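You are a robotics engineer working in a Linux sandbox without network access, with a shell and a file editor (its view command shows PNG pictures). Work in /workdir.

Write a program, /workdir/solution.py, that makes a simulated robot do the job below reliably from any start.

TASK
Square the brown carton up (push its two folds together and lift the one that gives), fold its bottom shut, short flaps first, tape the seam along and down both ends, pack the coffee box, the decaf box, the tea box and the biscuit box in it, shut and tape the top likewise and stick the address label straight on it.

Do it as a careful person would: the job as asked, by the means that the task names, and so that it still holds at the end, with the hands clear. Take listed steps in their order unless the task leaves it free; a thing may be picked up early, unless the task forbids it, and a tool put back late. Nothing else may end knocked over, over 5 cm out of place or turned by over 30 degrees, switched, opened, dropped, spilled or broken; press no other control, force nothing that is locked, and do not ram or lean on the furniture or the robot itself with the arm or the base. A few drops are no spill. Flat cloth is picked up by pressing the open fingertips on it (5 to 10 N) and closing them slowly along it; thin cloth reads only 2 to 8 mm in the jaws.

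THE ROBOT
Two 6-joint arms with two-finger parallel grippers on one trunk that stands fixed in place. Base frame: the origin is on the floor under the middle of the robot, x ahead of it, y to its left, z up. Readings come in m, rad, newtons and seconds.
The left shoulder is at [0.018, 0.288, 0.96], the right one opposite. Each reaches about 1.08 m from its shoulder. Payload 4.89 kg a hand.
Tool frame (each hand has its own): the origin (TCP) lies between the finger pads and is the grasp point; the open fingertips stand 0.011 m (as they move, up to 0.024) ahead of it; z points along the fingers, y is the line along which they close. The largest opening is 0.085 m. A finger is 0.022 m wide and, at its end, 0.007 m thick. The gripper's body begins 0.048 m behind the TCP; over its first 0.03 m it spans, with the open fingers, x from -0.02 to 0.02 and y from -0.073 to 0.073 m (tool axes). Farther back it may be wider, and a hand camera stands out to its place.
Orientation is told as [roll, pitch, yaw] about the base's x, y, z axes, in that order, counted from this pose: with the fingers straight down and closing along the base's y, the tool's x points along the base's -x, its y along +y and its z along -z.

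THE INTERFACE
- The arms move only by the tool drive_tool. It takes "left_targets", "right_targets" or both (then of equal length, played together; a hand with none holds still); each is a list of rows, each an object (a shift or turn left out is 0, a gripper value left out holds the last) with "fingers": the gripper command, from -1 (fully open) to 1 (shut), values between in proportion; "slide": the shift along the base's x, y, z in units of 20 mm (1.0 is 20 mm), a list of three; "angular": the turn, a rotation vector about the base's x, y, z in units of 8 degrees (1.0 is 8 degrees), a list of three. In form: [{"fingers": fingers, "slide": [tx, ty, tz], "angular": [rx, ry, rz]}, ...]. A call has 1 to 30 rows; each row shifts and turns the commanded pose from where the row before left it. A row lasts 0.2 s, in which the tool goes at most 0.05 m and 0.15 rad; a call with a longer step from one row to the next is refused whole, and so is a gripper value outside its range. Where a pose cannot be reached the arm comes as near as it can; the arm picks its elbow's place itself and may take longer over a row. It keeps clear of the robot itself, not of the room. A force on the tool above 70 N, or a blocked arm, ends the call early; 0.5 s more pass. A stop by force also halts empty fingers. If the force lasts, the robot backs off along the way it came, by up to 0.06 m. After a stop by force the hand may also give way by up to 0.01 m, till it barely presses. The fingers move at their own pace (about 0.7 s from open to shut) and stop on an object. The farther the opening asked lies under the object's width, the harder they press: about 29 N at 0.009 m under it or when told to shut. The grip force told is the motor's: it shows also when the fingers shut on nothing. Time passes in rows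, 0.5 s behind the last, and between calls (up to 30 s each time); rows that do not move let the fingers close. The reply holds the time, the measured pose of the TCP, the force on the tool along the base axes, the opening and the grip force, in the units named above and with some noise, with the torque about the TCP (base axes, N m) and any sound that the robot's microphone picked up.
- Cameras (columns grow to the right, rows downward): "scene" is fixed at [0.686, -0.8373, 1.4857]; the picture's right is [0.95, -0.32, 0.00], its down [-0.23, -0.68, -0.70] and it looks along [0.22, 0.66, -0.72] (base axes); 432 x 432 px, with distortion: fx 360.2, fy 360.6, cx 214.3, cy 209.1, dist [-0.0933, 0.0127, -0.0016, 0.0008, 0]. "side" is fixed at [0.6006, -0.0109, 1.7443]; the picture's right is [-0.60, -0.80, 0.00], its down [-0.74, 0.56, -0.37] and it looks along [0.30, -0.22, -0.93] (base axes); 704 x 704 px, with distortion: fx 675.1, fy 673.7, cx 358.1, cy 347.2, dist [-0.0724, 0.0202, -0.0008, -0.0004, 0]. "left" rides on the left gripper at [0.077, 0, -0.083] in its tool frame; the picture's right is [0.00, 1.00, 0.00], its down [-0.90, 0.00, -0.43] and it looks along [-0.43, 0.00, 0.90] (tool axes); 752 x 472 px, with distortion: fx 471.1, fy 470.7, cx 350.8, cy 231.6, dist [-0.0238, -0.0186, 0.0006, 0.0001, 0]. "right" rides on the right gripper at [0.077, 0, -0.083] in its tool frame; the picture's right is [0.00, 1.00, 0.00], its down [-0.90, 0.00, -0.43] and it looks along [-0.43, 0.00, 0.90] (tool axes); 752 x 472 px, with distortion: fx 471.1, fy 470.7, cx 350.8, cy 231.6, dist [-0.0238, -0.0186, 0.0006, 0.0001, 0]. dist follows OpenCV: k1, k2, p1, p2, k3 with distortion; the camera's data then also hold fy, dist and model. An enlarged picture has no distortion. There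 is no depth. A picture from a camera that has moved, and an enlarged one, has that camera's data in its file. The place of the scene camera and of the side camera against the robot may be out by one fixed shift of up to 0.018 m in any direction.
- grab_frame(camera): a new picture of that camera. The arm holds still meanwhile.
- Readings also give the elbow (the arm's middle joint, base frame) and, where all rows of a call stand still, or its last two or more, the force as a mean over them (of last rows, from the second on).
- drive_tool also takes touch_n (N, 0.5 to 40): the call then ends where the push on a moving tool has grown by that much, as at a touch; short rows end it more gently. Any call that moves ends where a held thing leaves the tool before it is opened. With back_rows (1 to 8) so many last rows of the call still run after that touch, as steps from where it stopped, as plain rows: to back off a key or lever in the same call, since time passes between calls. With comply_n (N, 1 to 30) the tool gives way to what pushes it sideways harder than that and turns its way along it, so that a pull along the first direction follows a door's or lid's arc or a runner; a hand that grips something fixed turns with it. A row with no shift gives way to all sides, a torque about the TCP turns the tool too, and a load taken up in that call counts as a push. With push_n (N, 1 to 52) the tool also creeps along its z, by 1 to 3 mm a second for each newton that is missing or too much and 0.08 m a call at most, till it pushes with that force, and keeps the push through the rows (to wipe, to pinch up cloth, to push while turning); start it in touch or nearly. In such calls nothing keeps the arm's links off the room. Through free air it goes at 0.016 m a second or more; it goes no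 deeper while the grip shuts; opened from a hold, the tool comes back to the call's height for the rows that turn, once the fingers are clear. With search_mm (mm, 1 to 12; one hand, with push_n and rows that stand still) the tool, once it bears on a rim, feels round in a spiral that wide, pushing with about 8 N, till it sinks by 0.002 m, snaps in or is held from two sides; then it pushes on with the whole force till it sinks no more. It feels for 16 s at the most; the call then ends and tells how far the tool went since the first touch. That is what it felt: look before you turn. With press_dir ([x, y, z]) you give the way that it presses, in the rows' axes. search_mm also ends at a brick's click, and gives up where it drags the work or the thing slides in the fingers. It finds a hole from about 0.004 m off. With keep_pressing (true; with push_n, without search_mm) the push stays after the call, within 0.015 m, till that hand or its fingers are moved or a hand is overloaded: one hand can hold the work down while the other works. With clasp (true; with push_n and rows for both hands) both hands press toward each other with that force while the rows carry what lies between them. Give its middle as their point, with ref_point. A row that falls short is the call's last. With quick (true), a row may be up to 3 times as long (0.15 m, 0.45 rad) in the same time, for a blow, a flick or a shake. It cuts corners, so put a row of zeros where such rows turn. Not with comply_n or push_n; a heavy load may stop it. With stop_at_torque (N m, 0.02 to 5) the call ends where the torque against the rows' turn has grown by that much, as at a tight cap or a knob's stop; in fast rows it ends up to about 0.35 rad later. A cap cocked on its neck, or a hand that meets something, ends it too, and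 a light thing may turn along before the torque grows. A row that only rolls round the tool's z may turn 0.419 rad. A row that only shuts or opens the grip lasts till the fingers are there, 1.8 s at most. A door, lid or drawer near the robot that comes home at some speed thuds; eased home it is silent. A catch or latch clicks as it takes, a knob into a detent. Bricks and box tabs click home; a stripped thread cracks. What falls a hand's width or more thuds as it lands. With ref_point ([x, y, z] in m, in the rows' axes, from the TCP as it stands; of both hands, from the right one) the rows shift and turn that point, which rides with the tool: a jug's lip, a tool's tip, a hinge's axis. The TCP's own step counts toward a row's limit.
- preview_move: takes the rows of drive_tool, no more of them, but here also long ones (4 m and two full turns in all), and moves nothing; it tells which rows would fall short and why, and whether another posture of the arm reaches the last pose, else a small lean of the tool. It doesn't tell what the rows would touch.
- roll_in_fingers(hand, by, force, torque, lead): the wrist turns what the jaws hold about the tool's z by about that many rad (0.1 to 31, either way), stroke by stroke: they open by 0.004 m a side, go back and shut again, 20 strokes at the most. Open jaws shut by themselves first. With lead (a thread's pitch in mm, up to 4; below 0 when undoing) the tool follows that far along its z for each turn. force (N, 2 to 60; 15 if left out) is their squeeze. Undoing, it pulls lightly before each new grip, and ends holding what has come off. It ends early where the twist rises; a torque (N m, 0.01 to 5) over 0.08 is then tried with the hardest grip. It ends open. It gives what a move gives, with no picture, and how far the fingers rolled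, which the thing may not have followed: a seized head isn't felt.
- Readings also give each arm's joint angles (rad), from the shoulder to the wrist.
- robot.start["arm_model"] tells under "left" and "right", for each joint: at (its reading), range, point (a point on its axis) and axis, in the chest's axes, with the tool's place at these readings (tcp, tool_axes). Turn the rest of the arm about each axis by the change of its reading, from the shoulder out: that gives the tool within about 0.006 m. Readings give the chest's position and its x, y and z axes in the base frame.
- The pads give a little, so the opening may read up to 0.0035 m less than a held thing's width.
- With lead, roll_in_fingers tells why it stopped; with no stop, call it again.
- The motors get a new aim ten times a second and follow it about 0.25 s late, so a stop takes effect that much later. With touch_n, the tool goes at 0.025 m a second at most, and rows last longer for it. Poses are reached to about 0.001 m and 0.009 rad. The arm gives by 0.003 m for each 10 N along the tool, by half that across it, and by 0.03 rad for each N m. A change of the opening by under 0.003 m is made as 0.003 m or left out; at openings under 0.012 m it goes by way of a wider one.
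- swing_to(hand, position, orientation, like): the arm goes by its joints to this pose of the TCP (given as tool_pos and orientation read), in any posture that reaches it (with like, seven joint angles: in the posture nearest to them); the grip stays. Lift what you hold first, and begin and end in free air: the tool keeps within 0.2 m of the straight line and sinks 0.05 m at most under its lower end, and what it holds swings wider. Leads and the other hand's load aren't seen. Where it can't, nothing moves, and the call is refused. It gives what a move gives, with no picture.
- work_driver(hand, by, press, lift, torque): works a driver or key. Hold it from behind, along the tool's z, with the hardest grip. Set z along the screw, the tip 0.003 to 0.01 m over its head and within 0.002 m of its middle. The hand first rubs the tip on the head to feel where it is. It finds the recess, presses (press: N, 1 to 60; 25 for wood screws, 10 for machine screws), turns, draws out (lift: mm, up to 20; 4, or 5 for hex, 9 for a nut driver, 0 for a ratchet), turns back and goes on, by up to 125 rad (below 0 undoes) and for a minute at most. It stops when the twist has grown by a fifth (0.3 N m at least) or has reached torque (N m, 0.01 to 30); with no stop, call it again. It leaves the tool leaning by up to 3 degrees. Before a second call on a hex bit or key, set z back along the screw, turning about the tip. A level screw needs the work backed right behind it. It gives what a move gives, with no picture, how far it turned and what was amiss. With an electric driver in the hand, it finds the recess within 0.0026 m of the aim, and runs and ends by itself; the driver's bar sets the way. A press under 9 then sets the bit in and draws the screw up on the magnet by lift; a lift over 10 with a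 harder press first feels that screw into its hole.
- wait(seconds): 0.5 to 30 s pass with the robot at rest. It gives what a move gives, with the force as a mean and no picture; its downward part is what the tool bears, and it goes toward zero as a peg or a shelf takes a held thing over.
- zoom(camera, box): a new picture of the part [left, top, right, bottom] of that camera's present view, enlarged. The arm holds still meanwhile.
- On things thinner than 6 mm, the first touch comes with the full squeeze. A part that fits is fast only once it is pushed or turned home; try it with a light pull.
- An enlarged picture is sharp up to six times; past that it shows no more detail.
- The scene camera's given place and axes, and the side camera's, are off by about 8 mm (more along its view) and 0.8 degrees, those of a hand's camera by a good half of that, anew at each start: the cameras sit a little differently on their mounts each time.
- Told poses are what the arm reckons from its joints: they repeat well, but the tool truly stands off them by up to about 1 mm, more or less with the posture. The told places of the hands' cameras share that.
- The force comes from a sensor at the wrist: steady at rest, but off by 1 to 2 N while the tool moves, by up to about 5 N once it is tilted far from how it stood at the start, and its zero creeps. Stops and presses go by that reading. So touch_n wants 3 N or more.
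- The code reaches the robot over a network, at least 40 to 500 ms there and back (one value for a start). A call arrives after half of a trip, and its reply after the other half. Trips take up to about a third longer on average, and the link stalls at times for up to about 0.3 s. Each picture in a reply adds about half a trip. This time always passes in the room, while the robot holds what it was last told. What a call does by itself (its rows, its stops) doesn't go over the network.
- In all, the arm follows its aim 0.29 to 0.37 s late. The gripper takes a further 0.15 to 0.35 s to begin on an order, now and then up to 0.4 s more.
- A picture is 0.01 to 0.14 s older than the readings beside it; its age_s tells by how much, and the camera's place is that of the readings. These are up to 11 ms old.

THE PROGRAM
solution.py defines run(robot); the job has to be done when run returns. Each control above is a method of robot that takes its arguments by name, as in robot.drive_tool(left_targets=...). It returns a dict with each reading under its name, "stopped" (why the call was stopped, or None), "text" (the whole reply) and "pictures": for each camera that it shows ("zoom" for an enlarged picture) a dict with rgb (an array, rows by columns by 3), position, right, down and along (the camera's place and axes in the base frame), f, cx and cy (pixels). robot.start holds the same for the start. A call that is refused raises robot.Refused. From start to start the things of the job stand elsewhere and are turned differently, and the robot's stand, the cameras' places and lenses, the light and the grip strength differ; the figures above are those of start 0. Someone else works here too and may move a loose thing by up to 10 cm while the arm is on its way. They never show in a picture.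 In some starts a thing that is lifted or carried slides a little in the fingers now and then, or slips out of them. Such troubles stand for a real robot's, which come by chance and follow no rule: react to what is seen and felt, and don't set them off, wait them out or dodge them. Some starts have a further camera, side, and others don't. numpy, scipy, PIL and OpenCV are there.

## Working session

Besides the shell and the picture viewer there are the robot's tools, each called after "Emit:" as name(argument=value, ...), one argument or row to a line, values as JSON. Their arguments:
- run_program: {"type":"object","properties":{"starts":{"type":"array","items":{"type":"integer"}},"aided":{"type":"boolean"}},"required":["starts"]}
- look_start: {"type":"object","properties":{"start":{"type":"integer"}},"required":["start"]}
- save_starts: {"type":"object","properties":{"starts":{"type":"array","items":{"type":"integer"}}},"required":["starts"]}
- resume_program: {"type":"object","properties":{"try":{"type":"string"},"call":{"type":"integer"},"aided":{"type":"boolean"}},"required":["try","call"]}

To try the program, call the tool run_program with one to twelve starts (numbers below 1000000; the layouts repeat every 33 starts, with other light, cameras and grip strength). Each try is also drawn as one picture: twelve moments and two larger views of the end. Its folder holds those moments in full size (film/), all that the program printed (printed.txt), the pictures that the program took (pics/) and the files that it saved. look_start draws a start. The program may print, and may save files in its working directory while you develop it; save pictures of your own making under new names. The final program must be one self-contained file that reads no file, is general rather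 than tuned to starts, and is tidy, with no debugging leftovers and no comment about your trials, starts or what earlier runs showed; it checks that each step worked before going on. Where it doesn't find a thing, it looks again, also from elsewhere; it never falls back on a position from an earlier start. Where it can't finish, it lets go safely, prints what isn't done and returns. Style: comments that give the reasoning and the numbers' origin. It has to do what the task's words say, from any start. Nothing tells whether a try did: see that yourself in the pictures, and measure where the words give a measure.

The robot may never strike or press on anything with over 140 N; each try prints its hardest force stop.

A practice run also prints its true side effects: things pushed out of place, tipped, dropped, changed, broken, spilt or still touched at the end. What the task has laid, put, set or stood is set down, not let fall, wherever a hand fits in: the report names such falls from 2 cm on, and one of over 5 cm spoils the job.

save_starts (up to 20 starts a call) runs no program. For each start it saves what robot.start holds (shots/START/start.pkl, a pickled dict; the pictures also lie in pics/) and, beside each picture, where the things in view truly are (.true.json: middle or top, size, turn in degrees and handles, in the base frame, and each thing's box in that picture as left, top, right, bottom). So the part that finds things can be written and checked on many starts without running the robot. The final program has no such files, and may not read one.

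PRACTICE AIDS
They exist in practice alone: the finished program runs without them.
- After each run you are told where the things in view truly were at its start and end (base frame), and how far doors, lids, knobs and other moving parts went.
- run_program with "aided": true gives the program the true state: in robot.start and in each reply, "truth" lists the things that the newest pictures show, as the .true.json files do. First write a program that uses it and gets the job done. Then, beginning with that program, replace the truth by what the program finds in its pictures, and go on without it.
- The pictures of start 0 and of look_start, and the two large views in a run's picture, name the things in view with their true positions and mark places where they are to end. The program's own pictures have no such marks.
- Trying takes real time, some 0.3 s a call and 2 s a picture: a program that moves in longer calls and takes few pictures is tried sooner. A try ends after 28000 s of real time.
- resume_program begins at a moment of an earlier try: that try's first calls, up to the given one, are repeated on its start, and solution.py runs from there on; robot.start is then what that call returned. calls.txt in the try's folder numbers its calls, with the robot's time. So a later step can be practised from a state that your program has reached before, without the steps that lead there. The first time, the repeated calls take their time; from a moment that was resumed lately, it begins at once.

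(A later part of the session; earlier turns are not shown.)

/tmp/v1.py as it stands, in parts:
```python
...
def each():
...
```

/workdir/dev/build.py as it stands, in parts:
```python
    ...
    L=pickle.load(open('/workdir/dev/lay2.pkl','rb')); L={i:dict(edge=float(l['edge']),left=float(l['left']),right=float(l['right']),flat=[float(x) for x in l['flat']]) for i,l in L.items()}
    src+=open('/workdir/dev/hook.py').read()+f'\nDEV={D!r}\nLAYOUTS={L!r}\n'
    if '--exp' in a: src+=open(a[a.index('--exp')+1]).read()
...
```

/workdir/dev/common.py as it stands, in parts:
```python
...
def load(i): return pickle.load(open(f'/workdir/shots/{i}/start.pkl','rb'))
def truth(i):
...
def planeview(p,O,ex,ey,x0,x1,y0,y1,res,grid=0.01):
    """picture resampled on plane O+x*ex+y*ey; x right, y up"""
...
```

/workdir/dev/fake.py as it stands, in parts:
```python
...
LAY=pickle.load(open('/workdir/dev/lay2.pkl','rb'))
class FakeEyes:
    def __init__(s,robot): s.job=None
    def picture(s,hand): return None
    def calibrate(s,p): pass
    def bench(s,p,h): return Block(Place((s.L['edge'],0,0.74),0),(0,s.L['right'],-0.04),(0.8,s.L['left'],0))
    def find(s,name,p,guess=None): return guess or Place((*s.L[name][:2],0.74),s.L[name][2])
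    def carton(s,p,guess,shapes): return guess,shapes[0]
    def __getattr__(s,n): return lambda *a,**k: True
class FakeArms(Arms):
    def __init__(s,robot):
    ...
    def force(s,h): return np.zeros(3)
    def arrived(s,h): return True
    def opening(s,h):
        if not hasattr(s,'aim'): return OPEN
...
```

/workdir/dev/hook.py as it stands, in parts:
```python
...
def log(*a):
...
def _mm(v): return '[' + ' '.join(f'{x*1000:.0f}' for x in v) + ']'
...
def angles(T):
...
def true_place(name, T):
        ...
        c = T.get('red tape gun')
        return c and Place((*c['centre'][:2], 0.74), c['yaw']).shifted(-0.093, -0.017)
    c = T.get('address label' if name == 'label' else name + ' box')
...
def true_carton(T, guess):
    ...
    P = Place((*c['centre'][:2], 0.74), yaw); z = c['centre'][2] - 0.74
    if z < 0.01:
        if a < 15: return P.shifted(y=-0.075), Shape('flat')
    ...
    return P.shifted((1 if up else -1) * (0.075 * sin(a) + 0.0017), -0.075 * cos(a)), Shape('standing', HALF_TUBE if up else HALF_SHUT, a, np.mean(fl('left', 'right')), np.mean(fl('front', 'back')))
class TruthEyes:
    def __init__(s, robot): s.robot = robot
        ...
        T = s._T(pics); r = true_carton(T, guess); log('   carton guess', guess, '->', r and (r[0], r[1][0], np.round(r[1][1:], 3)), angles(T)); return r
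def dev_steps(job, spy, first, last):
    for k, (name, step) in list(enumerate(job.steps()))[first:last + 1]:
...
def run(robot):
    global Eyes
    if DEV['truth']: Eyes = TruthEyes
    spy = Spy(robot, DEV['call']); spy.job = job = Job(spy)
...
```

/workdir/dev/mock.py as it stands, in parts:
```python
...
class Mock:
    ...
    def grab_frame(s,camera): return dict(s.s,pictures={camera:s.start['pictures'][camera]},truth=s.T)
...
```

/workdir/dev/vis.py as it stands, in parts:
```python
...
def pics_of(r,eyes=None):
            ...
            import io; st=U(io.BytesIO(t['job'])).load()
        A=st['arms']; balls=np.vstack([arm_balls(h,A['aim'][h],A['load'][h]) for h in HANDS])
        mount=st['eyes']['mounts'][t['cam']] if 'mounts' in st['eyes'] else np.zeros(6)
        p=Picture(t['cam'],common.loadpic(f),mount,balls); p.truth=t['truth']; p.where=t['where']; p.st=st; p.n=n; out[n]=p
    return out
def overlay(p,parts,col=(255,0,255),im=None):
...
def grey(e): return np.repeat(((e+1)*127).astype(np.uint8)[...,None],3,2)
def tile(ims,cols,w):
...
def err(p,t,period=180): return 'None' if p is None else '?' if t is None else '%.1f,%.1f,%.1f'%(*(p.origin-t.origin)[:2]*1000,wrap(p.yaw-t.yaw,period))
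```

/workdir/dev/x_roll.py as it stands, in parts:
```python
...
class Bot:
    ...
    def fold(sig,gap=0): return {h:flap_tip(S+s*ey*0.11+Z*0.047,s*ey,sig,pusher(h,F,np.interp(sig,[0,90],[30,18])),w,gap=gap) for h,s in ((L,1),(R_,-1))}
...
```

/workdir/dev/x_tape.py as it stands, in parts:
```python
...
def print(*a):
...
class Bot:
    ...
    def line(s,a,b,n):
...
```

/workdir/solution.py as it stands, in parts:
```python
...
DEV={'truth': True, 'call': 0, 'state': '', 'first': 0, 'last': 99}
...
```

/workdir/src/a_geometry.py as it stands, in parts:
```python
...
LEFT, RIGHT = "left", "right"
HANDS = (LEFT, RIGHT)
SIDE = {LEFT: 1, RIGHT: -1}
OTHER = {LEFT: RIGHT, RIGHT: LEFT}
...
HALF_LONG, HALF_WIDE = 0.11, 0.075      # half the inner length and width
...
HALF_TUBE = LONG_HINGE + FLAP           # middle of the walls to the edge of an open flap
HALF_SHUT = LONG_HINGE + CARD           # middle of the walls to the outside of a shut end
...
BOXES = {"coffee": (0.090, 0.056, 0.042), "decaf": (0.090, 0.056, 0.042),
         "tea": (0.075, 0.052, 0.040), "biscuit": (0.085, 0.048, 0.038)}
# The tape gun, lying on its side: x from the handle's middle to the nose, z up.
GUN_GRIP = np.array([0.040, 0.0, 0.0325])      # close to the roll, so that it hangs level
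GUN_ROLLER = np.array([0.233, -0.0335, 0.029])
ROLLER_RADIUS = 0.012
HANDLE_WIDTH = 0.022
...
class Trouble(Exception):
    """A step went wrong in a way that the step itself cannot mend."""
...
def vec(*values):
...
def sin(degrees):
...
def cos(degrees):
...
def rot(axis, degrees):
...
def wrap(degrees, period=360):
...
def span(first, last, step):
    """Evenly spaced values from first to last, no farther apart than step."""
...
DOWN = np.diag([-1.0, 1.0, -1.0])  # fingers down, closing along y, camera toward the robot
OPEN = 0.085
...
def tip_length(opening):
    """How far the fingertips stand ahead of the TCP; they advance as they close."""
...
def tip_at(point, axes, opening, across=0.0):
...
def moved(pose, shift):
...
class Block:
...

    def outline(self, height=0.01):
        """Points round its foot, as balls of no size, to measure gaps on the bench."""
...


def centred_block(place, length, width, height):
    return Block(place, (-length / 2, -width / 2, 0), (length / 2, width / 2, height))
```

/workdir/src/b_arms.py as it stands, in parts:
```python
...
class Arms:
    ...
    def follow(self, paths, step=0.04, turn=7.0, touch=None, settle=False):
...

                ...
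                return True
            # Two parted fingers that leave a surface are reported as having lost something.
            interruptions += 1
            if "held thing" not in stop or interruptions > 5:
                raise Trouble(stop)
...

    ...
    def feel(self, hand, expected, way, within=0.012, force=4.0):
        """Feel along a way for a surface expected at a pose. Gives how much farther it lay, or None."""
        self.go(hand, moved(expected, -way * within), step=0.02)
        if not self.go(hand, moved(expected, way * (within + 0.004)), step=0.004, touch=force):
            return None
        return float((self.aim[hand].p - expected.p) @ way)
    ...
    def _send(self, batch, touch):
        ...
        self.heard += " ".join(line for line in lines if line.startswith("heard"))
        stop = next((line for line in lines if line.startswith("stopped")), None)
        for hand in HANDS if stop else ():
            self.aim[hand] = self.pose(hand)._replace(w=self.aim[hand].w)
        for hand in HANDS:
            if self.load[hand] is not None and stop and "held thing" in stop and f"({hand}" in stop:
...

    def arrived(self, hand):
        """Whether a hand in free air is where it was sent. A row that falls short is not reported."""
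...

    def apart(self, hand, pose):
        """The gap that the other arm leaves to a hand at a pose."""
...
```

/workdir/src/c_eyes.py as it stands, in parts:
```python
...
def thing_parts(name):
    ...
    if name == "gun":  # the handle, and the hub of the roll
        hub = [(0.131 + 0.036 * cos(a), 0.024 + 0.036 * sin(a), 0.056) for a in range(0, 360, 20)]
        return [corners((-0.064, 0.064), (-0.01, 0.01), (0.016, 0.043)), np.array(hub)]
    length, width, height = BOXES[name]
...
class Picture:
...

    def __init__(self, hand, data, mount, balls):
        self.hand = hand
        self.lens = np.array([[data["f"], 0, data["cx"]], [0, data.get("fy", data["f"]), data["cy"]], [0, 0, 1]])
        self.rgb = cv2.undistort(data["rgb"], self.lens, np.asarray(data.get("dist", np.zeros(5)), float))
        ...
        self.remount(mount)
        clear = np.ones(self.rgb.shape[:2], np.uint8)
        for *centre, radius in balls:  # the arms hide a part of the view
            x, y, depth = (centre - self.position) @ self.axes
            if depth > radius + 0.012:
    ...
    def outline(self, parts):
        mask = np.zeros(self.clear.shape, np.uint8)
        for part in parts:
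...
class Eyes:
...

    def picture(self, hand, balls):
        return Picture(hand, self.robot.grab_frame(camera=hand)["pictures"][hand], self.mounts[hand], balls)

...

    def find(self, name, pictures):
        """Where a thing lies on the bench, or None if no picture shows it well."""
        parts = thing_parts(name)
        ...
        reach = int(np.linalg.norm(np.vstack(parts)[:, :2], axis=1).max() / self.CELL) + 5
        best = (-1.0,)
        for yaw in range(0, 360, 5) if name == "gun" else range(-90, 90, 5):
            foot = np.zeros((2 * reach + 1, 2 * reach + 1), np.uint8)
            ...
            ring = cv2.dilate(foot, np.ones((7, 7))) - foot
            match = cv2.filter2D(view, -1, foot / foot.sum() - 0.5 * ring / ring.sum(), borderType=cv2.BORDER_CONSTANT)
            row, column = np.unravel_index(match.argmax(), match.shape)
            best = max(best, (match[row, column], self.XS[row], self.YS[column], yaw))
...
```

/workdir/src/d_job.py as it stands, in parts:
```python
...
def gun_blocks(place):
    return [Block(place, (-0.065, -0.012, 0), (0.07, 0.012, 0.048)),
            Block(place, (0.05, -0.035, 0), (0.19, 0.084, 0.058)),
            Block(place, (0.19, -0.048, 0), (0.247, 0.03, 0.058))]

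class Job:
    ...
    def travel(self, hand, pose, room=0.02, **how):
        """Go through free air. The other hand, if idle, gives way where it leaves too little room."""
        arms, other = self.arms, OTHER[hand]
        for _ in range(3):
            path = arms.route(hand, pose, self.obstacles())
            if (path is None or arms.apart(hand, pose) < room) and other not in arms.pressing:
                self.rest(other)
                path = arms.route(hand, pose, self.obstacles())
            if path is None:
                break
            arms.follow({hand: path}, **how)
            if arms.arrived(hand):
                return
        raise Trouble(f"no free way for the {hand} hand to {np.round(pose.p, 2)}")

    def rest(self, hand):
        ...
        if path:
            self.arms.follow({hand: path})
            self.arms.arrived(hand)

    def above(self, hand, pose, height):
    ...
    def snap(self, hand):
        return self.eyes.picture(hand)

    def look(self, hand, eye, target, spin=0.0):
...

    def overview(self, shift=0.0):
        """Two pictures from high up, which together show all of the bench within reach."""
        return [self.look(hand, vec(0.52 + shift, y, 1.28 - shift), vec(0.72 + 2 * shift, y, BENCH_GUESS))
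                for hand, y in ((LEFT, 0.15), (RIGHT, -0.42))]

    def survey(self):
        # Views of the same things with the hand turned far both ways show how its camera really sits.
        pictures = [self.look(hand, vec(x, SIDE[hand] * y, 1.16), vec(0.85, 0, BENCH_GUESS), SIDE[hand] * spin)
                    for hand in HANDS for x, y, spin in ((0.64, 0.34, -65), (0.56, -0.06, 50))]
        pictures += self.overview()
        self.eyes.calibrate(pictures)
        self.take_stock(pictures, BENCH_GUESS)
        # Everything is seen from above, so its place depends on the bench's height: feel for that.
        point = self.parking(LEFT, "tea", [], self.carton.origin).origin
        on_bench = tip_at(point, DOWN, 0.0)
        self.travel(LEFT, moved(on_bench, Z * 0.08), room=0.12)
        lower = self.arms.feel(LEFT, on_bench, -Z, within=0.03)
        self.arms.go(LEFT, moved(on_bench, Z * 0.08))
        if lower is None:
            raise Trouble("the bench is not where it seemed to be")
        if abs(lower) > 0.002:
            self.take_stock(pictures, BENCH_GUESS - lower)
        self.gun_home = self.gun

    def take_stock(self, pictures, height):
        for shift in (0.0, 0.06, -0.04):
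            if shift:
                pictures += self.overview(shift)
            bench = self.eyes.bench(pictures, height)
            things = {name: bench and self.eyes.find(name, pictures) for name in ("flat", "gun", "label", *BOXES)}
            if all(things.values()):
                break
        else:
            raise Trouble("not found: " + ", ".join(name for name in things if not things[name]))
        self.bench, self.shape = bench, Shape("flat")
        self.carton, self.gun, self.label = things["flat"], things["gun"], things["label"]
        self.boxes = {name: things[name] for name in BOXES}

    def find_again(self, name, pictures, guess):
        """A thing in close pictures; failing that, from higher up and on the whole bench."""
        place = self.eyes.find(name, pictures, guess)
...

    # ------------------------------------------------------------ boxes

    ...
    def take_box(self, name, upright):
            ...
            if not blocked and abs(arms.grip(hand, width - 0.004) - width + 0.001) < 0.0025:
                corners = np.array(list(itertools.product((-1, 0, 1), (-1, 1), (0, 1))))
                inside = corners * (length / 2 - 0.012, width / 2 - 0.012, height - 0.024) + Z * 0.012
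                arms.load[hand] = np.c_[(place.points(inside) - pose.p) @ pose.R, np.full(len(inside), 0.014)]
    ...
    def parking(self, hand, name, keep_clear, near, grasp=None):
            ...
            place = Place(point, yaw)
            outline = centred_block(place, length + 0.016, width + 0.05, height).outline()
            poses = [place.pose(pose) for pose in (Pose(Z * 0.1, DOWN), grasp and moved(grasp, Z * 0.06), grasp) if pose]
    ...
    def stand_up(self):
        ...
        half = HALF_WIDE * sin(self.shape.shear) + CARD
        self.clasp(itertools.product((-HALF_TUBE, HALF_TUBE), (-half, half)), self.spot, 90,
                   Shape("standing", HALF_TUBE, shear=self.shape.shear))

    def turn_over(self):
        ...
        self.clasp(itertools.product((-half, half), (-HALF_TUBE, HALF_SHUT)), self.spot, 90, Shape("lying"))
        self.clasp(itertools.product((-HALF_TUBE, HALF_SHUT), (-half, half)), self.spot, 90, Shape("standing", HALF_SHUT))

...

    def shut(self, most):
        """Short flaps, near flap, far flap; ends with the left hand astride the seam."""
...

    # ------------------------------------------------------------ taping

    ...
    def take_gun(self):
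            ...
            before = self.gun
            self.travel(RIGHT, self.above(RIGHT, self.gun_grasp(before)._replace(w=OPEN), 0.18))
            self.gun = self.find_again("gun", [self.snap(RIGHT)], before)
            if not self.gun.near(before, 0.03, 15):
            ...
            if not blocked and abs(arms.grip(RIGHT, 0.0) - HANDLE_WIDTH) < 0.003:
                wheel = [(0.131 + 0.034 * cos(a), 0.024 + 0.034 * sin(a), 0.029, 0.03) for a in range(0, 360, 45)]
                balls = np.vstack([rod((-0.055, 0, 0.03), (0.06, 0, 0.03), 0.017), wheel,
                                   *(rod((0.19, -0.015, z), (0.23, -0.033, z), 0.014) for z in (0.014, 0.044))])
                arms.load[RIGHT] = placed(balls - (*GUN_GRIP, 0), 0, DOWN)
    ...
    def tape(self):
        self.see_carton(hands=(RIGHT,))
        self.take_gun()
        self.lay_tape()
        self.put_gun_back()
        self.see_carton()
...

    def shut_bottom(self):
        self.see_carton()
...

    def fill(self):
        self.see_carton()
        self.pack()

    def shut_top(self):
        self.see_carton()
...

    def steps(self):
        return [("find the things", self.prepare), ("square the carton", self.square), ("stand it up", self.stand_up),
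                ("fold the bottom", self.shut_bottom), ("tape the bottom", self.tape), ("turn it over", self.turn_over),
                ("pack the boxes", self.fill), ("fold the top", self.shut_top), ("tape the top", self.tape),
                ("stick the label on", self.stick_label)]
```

View /workdir/m.png

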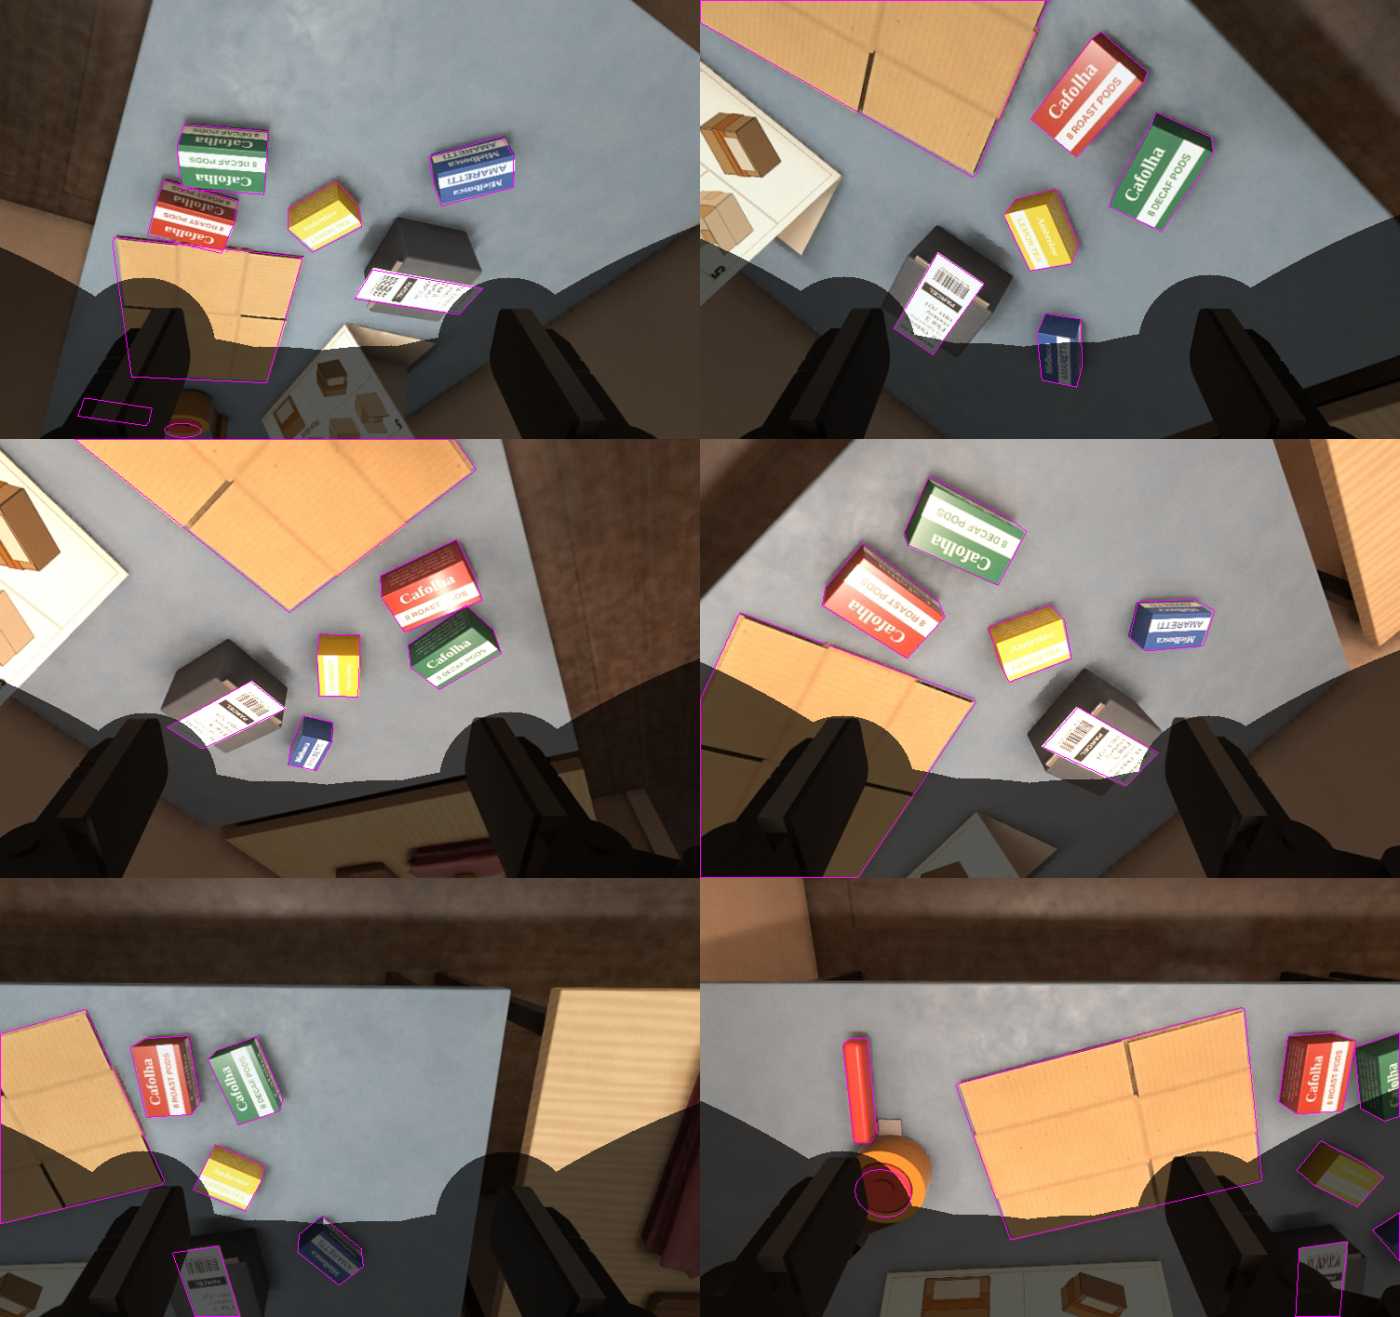

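```bash
cd /workdir; python3 - <<'E'
s=open('src/c_eyes.py').read()
s=s.replace('''    def __init__(self, hand, data, mount, balls):
        self.hand = hand
''','''    def __init__(self, hand, data, mount, pose, balls):
        """pose is that of the camera's hand, and balls stand for the other arm."""
        self.hand = hand
''')
s=s.replace('''        clear = np.ones(self.rgb.shape[:2], np.uint8)
        for *centre, radius in balls:  # the arms hide a part of the view
''','''        inner, tip = pose.w / 2 - 0.003, tip_length(pose.w) + 0.003
        fingers = [corners((-x, x), (s * inner, s * outer), zs) @ pose.R.T + pose.p for s in (1, -1)
                   for x, outer, zs in ((0.014, inner + 0.015, (tip - 0.04, tip)), (0.022, 0.076, (-0.05, tip - 0.03)))]
        clear = 1 - self.outline(fingers)
        for *centre, radius in balls:
''')
s=s.replace("mask = np.zeros(self.clear.shape, np.uint8)","mask = np.zeros(self.rgb.shape[:2], np.uint8)")
s=s.replace('''    def picture(self, hand, balls):
        return Picture(hand, self.robot.grab_frame(camera=hand)["pictures"][hand], self.mounts[hand], balls)''','''    def picture(self, hand, pose, balls):
        return Picture(hand, self.robot.grab_frame(camera=hand)["pictures"][hand], self.mounts[hand], pose, balls)''')
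s=s.replace('''    def find(self, name, pictures):
        """Where a thing lies on the bench, or None if no picture shows it well."""''','''    def find(self, name, pictures, area):
        """Where a thing lies, with its middle over a block, or None if no picture shows it well."""''')
s=s.replace('''        best = (-1.0,)
''','''        cells = area.place.local(level_grid(self.XS, self.YS, 0))[..., :2]
        allowed = np.all((cells > area.low[:2]) & (cells < area.high[:2]), axis=-1)
        best = (-1.0,)
''')
s=s.replace('''            match = cv2.filter2D(view, -1, foot / foot.sum() - 0.5 * ring / ring.sum(), borderType=cv2.BORDER_CONSTANT)
''','''            match = allowed * cv2.filter2D(view, -1, foot / foot.sum() - 0.7 * ring / ring.sum(), borderType=cv2.BORDER_CONSTANT)
''')
open('src/c_eyes.py','w').write(s)
s=open('dev/vis.py').read()
s=s.replace("balls=np.vstack([arm_balls(h,A['aim'][h],A['load'][h]) for h in HANDS])","h=OTHER[t['cam']]; balls=arm_balls(h,A['aim'][h],A['load'][h])").replace("mount,balls)","mount,A['aim'][t['cam']],balls)")
open('dev/vis.py','w').write(s)
E
cat > /tmp/v2.py <<'E'
import sys; sys.path.insert(0,'/workdir/dev')
from vis import *
P=pics_of('038'); S=list(P.values())[:6]; e=Eyes(None); e.calibrate(S)
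for p in P.values(): p.remount(e.mounts[p.hand])
G=Place((0.703,-0.621,0.74),-2); V=[P[14],P[134],P[138],P[208]]
def model(v):
    hub=[(v[2]+v[4]*cos(a),v[3]+v[4]*sin(a),v[5]) for a in range(0,360,20)]
    return [G.points(corners((v[0],v[1]),(v[6],v[7]),(v[8],v[9]))),G.points(np.array(hub))]
v,_,a=e.fit(V,[p.evidence('gun') for p in V],model,(-0.064,0.064,0.131,0.024,0.036,0.056,-0.01,0.01,0.016,0.043),[0.003]*10); print(np.round(v*1000,1),a)
ims=[overlay(P[134],model(v)),grey(P[134].evidence('gun'))]; ims[0][~P[134].clear]//=2
for a,b,shapes in((47,49,[Shape('flat')]),(83,85,[Shape('tube',66),Shape('flat')]),(93,95,[Shape('inverted',66),Shape('tube',66)]),(124,126,[Shape('inverted',90,88,45,45)]),(132,132,[Shape('inverted',90,90,90,90)])):
    V=[P[a],P[b]]; T={**P[a].truth,**P[b].truth}; g=P[a].st['job']['carton']; t=time.time()
    r=e.carton(V,g,shapes); c=T['brown carton']; w=[x['now'] if 'back' not in n else 180-x['now'] for n,x in T.items() if n.endswith('wall')][0]
    tp=Place((*c['centre'][:2],0.74),c['yaw']+90).shifted(0 if c['centre'][2]<0.8 else 0.075*sin(w)+0.0017,-0.075*cos(w))
    print(a,err(r[0],tp),r[1][0],np.round(r[1][1:]),'%.2f'%e.last,'%.1fs'%(time.time()-t),angles(T))
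    if a in(83,93,124): ims+=[overlay(P[b],[r[0].points(q) for q in r[1].parts()]),overlay(P[a],[r[0].points(q) for q in r[1].parts()],im=grey(P[a].evidence('carton')))]
tile(ims,2,600)
E
python3 /tmp/v2.py
```

```text
[-57.7  72.6 128.   26.4  36.2  55.8 -10.9  11.1  16.3  39.3] 0.9751524925231934
47 0.0,1.5,0.5 flat [90.  0.  0.  0.] 0.76 0.1s kbf=0 ktf=0 kw=178 fbf=0 ftf=0 lbf=0 ltf=0 lw=2
83 -1.0,1.1,0.0 tube [60.  0.  0.  0.] 0.83 0.1s kbf=0 ktf=0 kw=119 fbf=0 ftf=0 lbf=0 ltf=0 lw=61 rbf=-0 rtf=-0 rw=61
93 3.2,2.5,-0.5 inverted [80.  0.  3.  1.] 0.81 0.2s kbf=-0 ktf=0 kw=100 fbf=0 ftf=1 lbf=0 ltf=0 lw=80 rbf=1 rtf=-0 rw=80
124 1.5,-0.4,0.6 inverted [90. 88. 45. 45.] 0.81 0.2s kbf=44 ktf=2 kw=91 fbf=45 ftf=1 lbf=87 ltf=0 lw=89 rbf=87 rtf=-0 rw=89
132 1.3,3.0,0.0 inverted [90. 90. 92. 92.] 0.77 0.1s kbf=90 ktf=2 kw=91 fbf=90 ftf=0 lbf=90 ltf=0 lw=89 rbf=90
```

View /workdir/m.png

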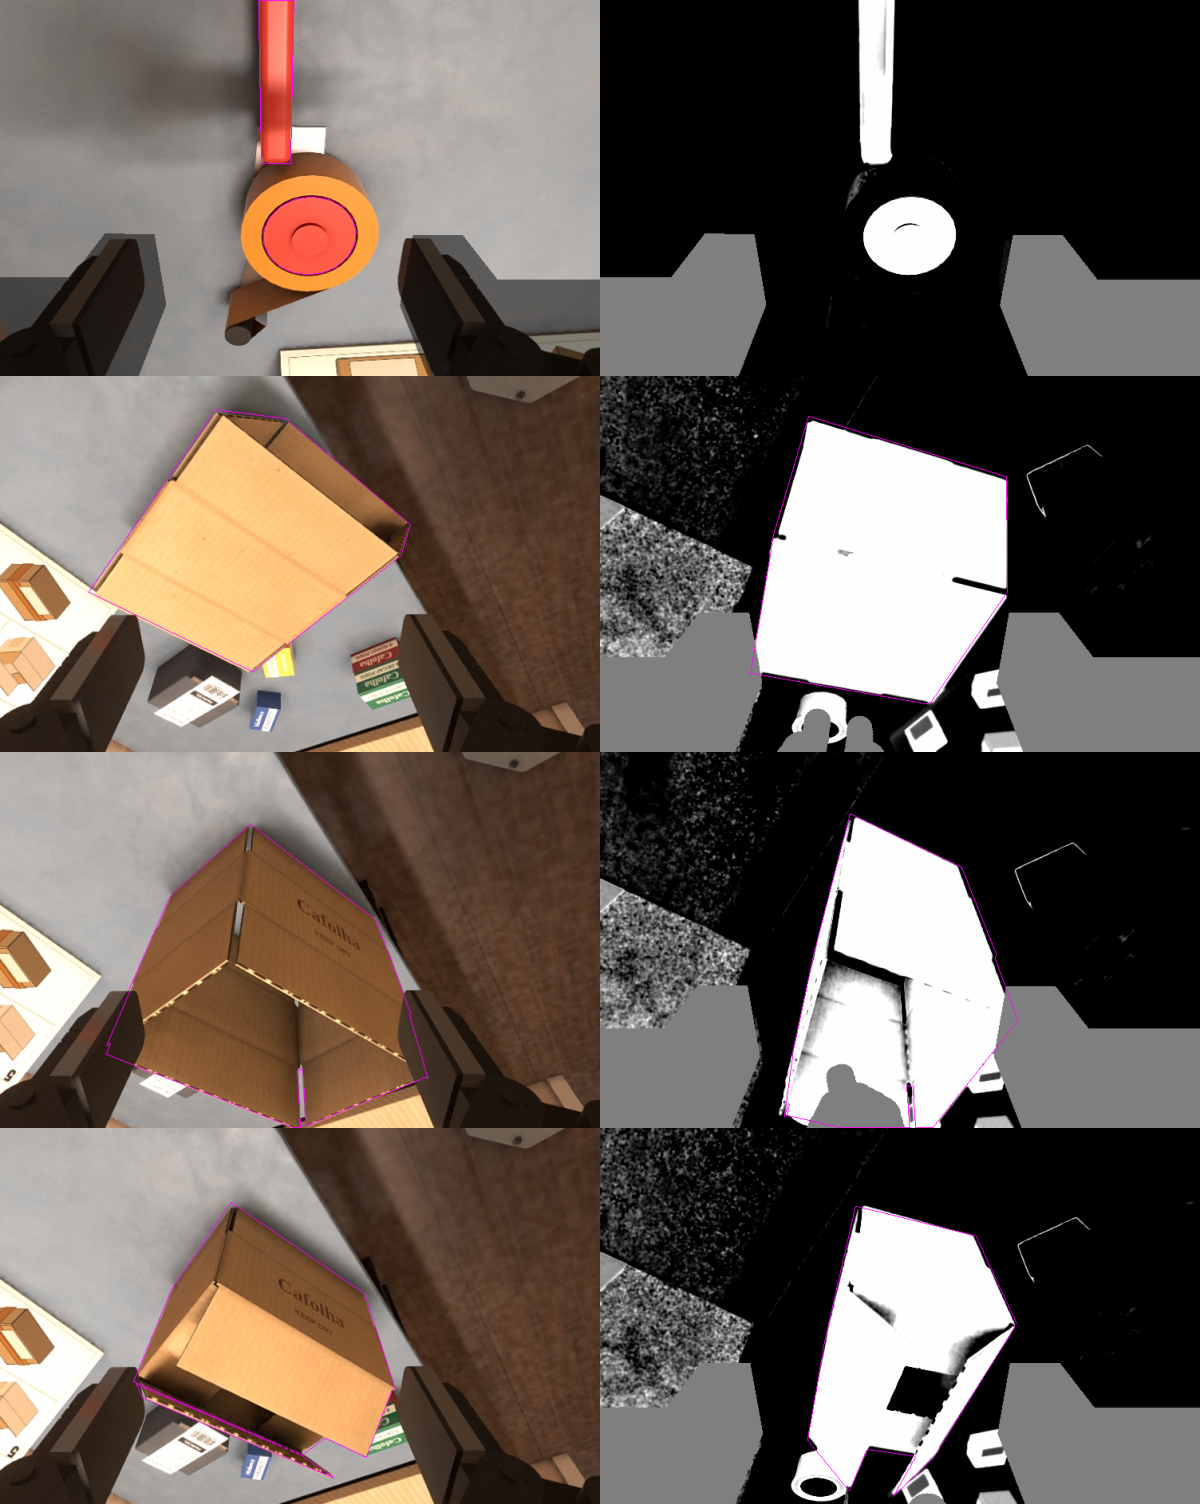

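```bash
cd /workdir; cat > /tmp/v3.py <<'E'
import sys; sys.path.insert(0,'/workdir/dev')
from vis import *
P=pics_of('038'); S=list(P.values())[:6]; e=Eyes(None); e.calibrate(S)
for p in P.values(): p.remount(e.mounts[p.hand])
G=Place((0.703,-0.621,0.74),-2); ims=[]
for n in (134,138,124,93):
    p=P[n]; d=dict(rgb=p.rgb,position=p.position,right=p.axes[:,0],down=p.axes[:,1],along=p.axes[:,2],f=p.lens[0,0],fy=p.lens[1,1],cx=p.lens[0,2],cy=p.lens[1,2])
    ims.append(common.planeview(d,G.at(z=0.054),G.axes[:,0],G.axes[:,1],0.16,0.28,-0.07,0.03,0.0003))
tile(ims,4,400)
E
python3 /tmp/v3.py
```

```text
(no output)
```

View /workdir/m.png

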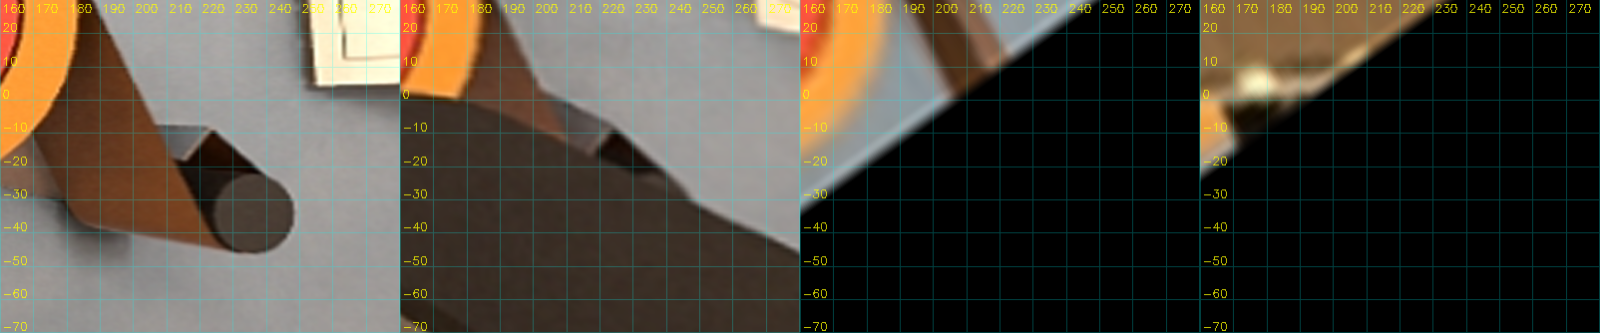

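```bash
cd /workdir; python3 - <<'E'
def sub(s,a,b,n=1):
    assert s.count(a)>=1,a
    return s.replace(a,b)
def cut(s,a,b,new):
    i=s.index(a); j=s.index(b,i); return s[:i]+new+s[j:]
s=open('src/a_geometry.py').read()
s=sub(s,'GUN_GRIP = np.array([0.040, 0.0, 0.0325])      # close','GUN_GRIP = np.array([0.0355, 0.0, 0.0325])  # close')
s=sub(s,'GUN_ROLLER = np.array([0.233, -0.0335, 0.029])','GUN_HUB = np.array([0.1205, 0.0264, 0.029])\nGUN_ROLLER = np.array([0.228, -0.034, 0.029])')
s=cut(s,'    def outline(self','def centred_block','''    def foot(self):
        """Small balls all over its foot, to measure gaps on the bench."""
        grid = itertools.product(span(self.low[0], self.high[0], 0.02), span(self.low[1], self.high[1], 0.02), [0.01])
        points = self.place.points(list(grid))
        return np.c_[points, np.full(len(points), 0.001)]


''')
open('src/a_geometry.py','w').write(s)

s=open('src/b_arms.py').read()
s=cut(s,'    def arrived(self','    def apart(self','')
s=sub(s,'''        stop = next((line for line in lines if line.startswith("stopped")), None)
        for hand in HANDS if stop else ():
            self.aim[hand] = self.pose(hand)._replace(w=self.aim[hand].w)
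''','''        stop = next((line for line in lines if line.startswith("stopped") or "out of reach" in line), None)
        if stop:  # the robot now takes the measured poses for the commanded ones
            for hand in HANDS if self.reply["stopped"] else batch[0]:
                self.aim[hand] = self.pose(hand)._replace(w=self.aim[hand].w)
''')
s=sub(s,'''            # Two parted fingers that leave a surface are reported as having lost something.
            interruptions += 1
            if "held thing" not in stop or interruptions > 5:''','''            # Two parted fingers that leave a surface are reported as having lost something, and a
            # row that passes near the other arm can fall short; both only need carrying on.
            interruptions += 1
            if not ("held thing" in stop or "out of reach" in stop) or interruptions > 5:''')
s=sub(s,'''        self.go(hand, moved(expected, -way * within), step=0.02)
        if not self.go(hand, moved(expected, way * (within + 0.004)), step=0.004, touch=force):
            return None''','''        if not self.follow({hand: [moved(expected, -way * within), moved(expected, way * (within + 0.004))]},
                           step=0.004, touch=force):
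            return None''')
open('src/b_arms.py','w').write(s)

s=open('src/c_eyes.py').read()
s=sub(s,'''        hub = [(0.131 + 0.036 * cos(a), 0.024 + 0.036 * sin(a), 0.056) for a in range(0, 360, 20)]
        return [corners((-0.064, 0.064), (-0.01, 0.01), (0.016, 0.043)), np.array(hub)]''','''        hub = [GUN_HUB + (0.036 * cos(a), 0.036 * sin(a), 0.027) for a in range(0, 360, 20)]
        return [corners((-0.065, 0.065), (-HANDLE_WIDTH / 2, HANDLE_WIDTH / 2), (0.016, 0.04)), np.array(hub)]''')
open('src/c_eyes.py','w').write(s)

s=open('src/d_job.py').read()
s=s.replace('.outline()','.foot()')
s=sub(s,'''    return [Block(place, (-0.065, -0.012, 0), (0.07, 0.012, 0.048)),
            Block(place, (0.05, -0.035, 0), (0.19, 0.084, 0.058)),
            Block(place, (0.19, -0.048, 0), (0.247, 0.03, 0.058))]''','''    """The handle, the roll and the nose."""
    return [Block(place, (-0.065, -0.012, 0), (0.065, 0.012, 0.045)),
            Block(place, (0.062, -0.032, 0), (0.178, 0.084, 0.058)),
            Block(place, (0.178, -0.047, 0), (0.241, 0.02, 0.058))]''')
s=sub(s,'''        for _ in range(3):
            path = arms.route(hand, pose, self.obstacles())
            if (path is None or arms.apart(hand, pose) < room) and other not in arms.pressing:
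                self.rest(other)
                path = arms.route(hand, pose, self.obstacles())
            if path is None:
                break
            arms.follow({hand: path}, **how)
            if arms.arrived(hand):
                return
        raise Trouble(f"no free way for the {hand} hand to {np.round(pose.p, 2)}")
''','''        path = arms.route(hand, pose, self.obstacles())
        if (path is None or arms.apart(hand, pose) < room) and other not in arms.pressing:
            self.rest(other)
            path = arms.route(hand, pose, self.obstacles())
        if path is None:
            raise Trouble(f"no free way for the {hand} hand to {np.round(pose.p, 2)}")
        arms.follow({hand: path}, **how)
''')
s=sub(s,'''            self.arms.follow({hand: path})
            self.arms.arrived(hand)
''','''            self.arms.follow({hand: path})
''')
s=sub(s,'''        return self.eyes.picture(hand)
''','''        arms, other = self.arms, OTHER[hand]
        return self.eyes.picture(hand, arms.pose(hand), arm_balls(other, arms.aim[other], arms.load[other]))
''')
s=cut(s,'    def overview(self','    # ------------------------------------------------------------ boxes','''    def overview(self, shift=0.0):
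        """Two pictures from high up, which together show all of the bench within reach."""
        return [self.look(hand, vec(0.56 + shift, y, 1.3 - shift), vec(0.8 + shift, y, BENCH_GUESS))
                for hand, y in ((LEFT, 0.15 + shift), (RIGHT, -0.42 - shift))]

    def survey(self):
        # Views of the same things with the hand turned far both ways show how its camera really sits.
        pictures = [self.look(hand, vec(x, SIDE[hand] * y, 1.16), vec(0.85, 0, BENCH_GUESS), SIDE[hand] * spin)
                    for hand in HANDS for x, y, spin in ((0.64, 0.34, -65), (0.56, -0.06, 50))]
        pictures += self.overview()
        self.eyes.calibrate(pictures)
        self.take_stock(pictures)
        # Everything is seen from above, so its place depends on the bench's height: feel for that.
        on_bench = tip_at(self.parking(LEFT, "tea", [centred_block(self.boxes["tea"], *BOXES["tea"])], self.carton.origin).origin, DOWN, 0.0)
        self.travel(LEFT, moved(on_bench, Z * 0.06), room=0.12)
        lower = self.arms.feel(LEFT, on_bench, -Z, within=0.03)
        self.arms.go(LEFT, moved(on_bench, Z * 0.08))
        if lower is None or lower < -0.03:
            raise Trouble("the bench is not where it seemed to be")
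        if abs(lower) > 0.002:
            self.eyes.height -= lower
            self.take_stock(pictures)
        self.gun_home = self.gun

    def take_stock(self, pictures):
        for shift in (0.0, 0.06, -0.04):
            if shift:
                pictures += self.overview(shift)
            bench = self.eyes.bench(pictures)
            things = {name: bench and self.eyes.find(name, pictures, bench) for name in ("flat", "gun", "label", *BOXES)}
            if all(things.values()):
                break
        else:
            raise Trouble("not found: " + ", ".join(name for name in things if not things[name]))
        self.bench, self.shape = bench, Shape("flat")
        self.carton, self.gun, self.label = things["flat"], things["gun"], things["label"]
        self.boxes = {name: things[name] for name in BOXES}

    def find_again(self, name, pictures, guess):
        """A thing near its last place in close pictures; failing that, anywhere on the bench."""
        place = self.eyes.find(name, pictures, centred_block(guess, 0.25, 0.25, 0))
        for shift in (0.0, 0.06, -0.04):
            place = place or self.eyes.find(name, self.overview(shift), self.bench)
        if place is None:
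            raise Trouble(f"the {name} is not to be seen")
        return place

    def see_carton(self, *shapes):
        """Measure the carton from both sides. Tells whether it is of the kind of the first shape."""
        pictures, shapes = [], shapes or (self.shape,)
        for back, out, up in ((0.15, 0.22, 0.4), (0.22, 0.08, 0.46)):
            base = Place(self.carton.origin + Z * shapes[0].middle * 0.8, 0)
            for hand in HANDS:  # aimed a little high, since the fingers hide the picture's far part
                pictures.append(self.look(hand, base.at(-back, SIDE[hand] * out, up), base.at(0, 0, 0.07),
                                          -SIDE[hand] * math.degrees(math.atan2(out, back))))
            found = self.eyes.carton(pictures, self.carton, shapes)
            if found:
                self.carton, self.shape = found
                return self.shape.kind == shapes[0].kind
        raise Trouble("the carton does not look as it should")

''')
s=sub(s,'''                corners = np.array(list(itertools.product((-1, 0, 1), (-1, 1), (0, 1))))
                inside = corners * (''','''                inside = corners((-1, 0, 1), (-1, 1), (0, 1)) * (''')
s=sub(s,'''        self.clasp(itertools.product((-HALF_TUBE, HALF_TUBE), (-half, half)), self.spot, 90,
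                   Shape("standing", HALF_TUBE, shear=self.shape.shear))''','''        self.clasp(itertools.product((-HALF_TUBE, HALF_TUBE), (-half, half)), self.spot, 90, Shape("inverted", 80))''')
s=sub(s,'Shape("standing", HALF_SHUT))','Shape("upright"))')
s=cut(s,'    def shut(self','    # ------------------------------------------------------------ taping','''    def fold(self, most):
        """Short flaps, near flap, far flap. Let go, the long ones spring halfway back."""
        arms = self.arms
        for _ in range(4):
            self.see_carton()
            near_done, far_done = self.shape.near > 25, self.shape.far > 25
            if near_done and far_done:
                return
            if not (near_done or far_done):
                self.fold_short_flaps(most)
            if not near_done:
                leave = self.fold_long_flap(LEFT, -1, 0.06, lambda angle: rot(X, -14) @ rot(Y, -20 - angle / 5) @ DOWN)
                if RIGHT in arms.pressing:  # even when it has sprung back, that flap keeps the short ones down
                    arms.go(RIGHT, self.above(RIGHT, arms.aim[RIGHT], 0.11), step=0.02)
                arms.follow({LEFT: leave}, step=0.02)
            if not far_done:
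                top = self.carton.at(HALF_WIDE, -0.03, self.shape.middle + HALF_TUBE + 0.01)
                axes = self.carton.axes.T @ leaning_to_reach(RIGHT, [top], self.carton.axes @ DOWN, 0.0)
                arms.follow({RIGHT: self.fold_long_flap(RIGHT, 1, -0.03, lambda angle: axes)}, step=0.02)
            self.shape = self.shape._replace(shear=90, short=88, near=45, far=45)
        raise Trouble("the flaps do not fold")

    def hold_seam(self):
        """Press both long flaps flat near the left end, with a finger on each."""
        arms = self.arms
        hold = self.carton.pose(tip_at(vec(0, 0.085, self.shape.middle + HALF_SHUT), end_axes(LEFT, 25), 0.064))
        self.travel(LEFT, moved(hold, Z * 0.08))
        zero = arms.force(LEFT)
        arms.go(LEFT, hold, step=0.01)
        arms.bear(LEFT, moved(hold, -Z * 0.007), -Z, 24, zero)
        if abs(arms.pose(LEFT).p[2] - hold.p[2]) > 0.006:
            raise Trouble("the flaps do not lie flat")
        self.shape = self.shape._replace(short=90, near=90, far=90)

''')
s=sub(s,'''wheel = [(0.131 + 0.034 * cos(a), 0.024 + 0.034 * sin(a), 0.029, 0.03) for a in range(0, 360, 45)]''','''wheel = [(*(GUN_HUB + (0.034 * cos(a), 0.034 * sin(a), 0)), 0.03) for a in range(0, 360, 45)]''')
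s=sub(s,'rod((0.19, -0.015, z), (0.23, -0.033, z), 0.014)','rod((0.185, -0.015, z), (0.225, -0.033, z), 0.014)')
s=sub(s,'''        self.see_carton(hands=(RIGHT,))
        self.take_gun()
        self.lay_tape()''','''        self.take_gun()
        self.hold_seam()
        self.lay_tape()''')
s=cut(s,'    def shut_bottom(self','    def steps(self','''    def fill(self):
        self.see_carton()
        self.pack()

''')
s=sub(s,'("fold the bottom", self.shut_bottom)','("fold the bottom", lambda: self.fold(132))')
s=sub(s,'("fold the top", self.shut_top)','("fold the top", lambda: self.fold(97))')
s=sub(s,'self.travel(RIGHT, self.above(RIGHT, self.gun_grasp(before)._replace(w=OPEN), 0.18))\n            self.gun = self.find_again("gun", [self.snap(RIGHT)], before)','picture = self.look(RIGHT, Place(before.at(0.05), 0).at(-0.1, 0, 0.33), before.at(0.08))\n            self.gun = self.find_again("gun", [picture], before)')
open('src/d_job.py','w').write(s)

s=open('dev/hook.py').read()
s=cut(s,'class TruthEyes','def dev_steps','''def _err(p, t, period=180): return 'None' if p is None else '?' if t is None else 'err %.0f,%.0f,%.1f' % (*(p.origin - t.origin)[:2] * 1000, wrap(p.yaw - t.yaw, period))
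_Eyes = Eyes
class LogEyes(_Eyes):
    def picture(s, *a):
        p = _Eyes.picture(s, *a); p.truth = dict(s.robot.truth); return p
    def _T(s, pics): return {k: v for p in pics for k, v in p.truth.items()}
    def calibrate(s, p):
        n = _Eyes.calibrate(s, p); log('   calibrate', n, {h: (_mm(m[:3]), np.degrees(m[3:]).round(2)) for h, m in s.mounts.items()}); return n
    def bench(s, p):
        b = _Eyes.bench(s, p); log('   bench', b and (b.place, b.low, b.high)); return b
    def find(s, name, pics, area):
        p = _Eyes.find(s, name, pics, area); log('   find', name, p, _err(p, true_place(name, s._T(pics))), np.round(s.last, 2)); return p
    def carton(s, pics, guess, shapes):
        T = s._T(pics); r = _Eyes.carton(s, pics, guess, shapes); t = true_carton(T, guess)
        log('   carton', guess, '->', r and f'{r[0]} {r[1][0]} {np.round(r[1][1:])} {_err(r[0], t)}', np.round(s.last, 2), angles(T)); return r
''')
s=sub(s,"if DEV['truth']: Eyes = TruthEyes","Eyes = LogEyes")
s=cut(s,"    if z < 0.01:","def _err",'''    if z < 0.01 or z > 0.14: return P.shifted(y=-0.075 * cos(a))
    return P.shifted((1 if z > 0.09 else -1) * (0.075 * sin(a) + 0.0017), -0.075 * cos(a))
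''')
s=sub(s,"shifted(-0.093, -0.017)","shifted(-0.0855, -0.017)")
s=sub(s,"l[:75]","l[:160 if 'reach' in l else 60]")
s=sub(s,"st[-3:]","st[-2:]")
open('dev/hook.py','w').write(s)

s=open('dev/fake.py').read()
s=cut(s,'class FakeEyes','class FakeArms','''class FakeEyes:
    def __init__(s,robot): s.job=None; s.height=0.74
    def picture(s,*a): return None
    def bench(s,p): return Block(Place((s.L['edge'],0,0.74),0),(0,s.L['right'],-0.04),(0.8,s.L['left'],0))
    def find(s,name,p,area): return area.place if area.high[0]<0.5 else Place((*s.L[name][:2],0.74),s.L[name][2])
    def carton(s,p,guess,shapes): return guess,shapes[0]
    def __getattr__(s,n): return lambda *a,**k: True
''')
s=s.replace("    def arrived(s,h): return True\n","")
open('dev/fake.py','w').write(s)
E
python3 dev/fake.py 4 10 25 18 | cut -c1-200; python3 dev/build.py dev;  T=12 N=40 python3 dev/mock.py 4
```

```text
4 e=0.60 y0=-0.16 mc,md,mb n=293 13s arms=-8@fold_long_fl | ok
10 e=0.54 y0=-0.20  n=263 11s arms=-10@fold_long_fl | ok
25 e=0.58 y0=-0.18 mc n=269 10s arms=-9@fold_long_fl | ok
18 e=0.53 y0=-0.14 mc,mt,mb n=289 12s arms=-4@fold_long_fl arm-obst=-44@bring_flat | ok
~~~~~~~~^^^^^^^^^^
  File "/workdir/solution.py", line 1545, in calibrate
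    n = _Eyes.calibrate(s, p); log('   calibrate', n, {h: (_mm(m[:3]), np.degrees(m[3:]).round(2)) for h, m in s.mounts.items()}); return n
  File "/workdir/solution.py", line 675, in calibrate
    mounts = least_squares(misses, mounts, loss="cauchy", f_scale=tolerance).x
             ~~~~~~~~~~~~~^^^^^^^^^^^^^^^^^^^^^^^^^^^^^^^^^^^^^^^^^^^^^^^^^^
    return func(*args, **kwargs)
    raise ValueError("Residuals are not finite in the initial point.")
ValueError: Residuals are not finite in the initial point.
/workdir/solution.py:670: RuntimeWarning: invalid value encountered in divide
  gaps.append(across @ (second.position - first.position) / np.linalg.norm(across, axis=1) / 0.0005)
```

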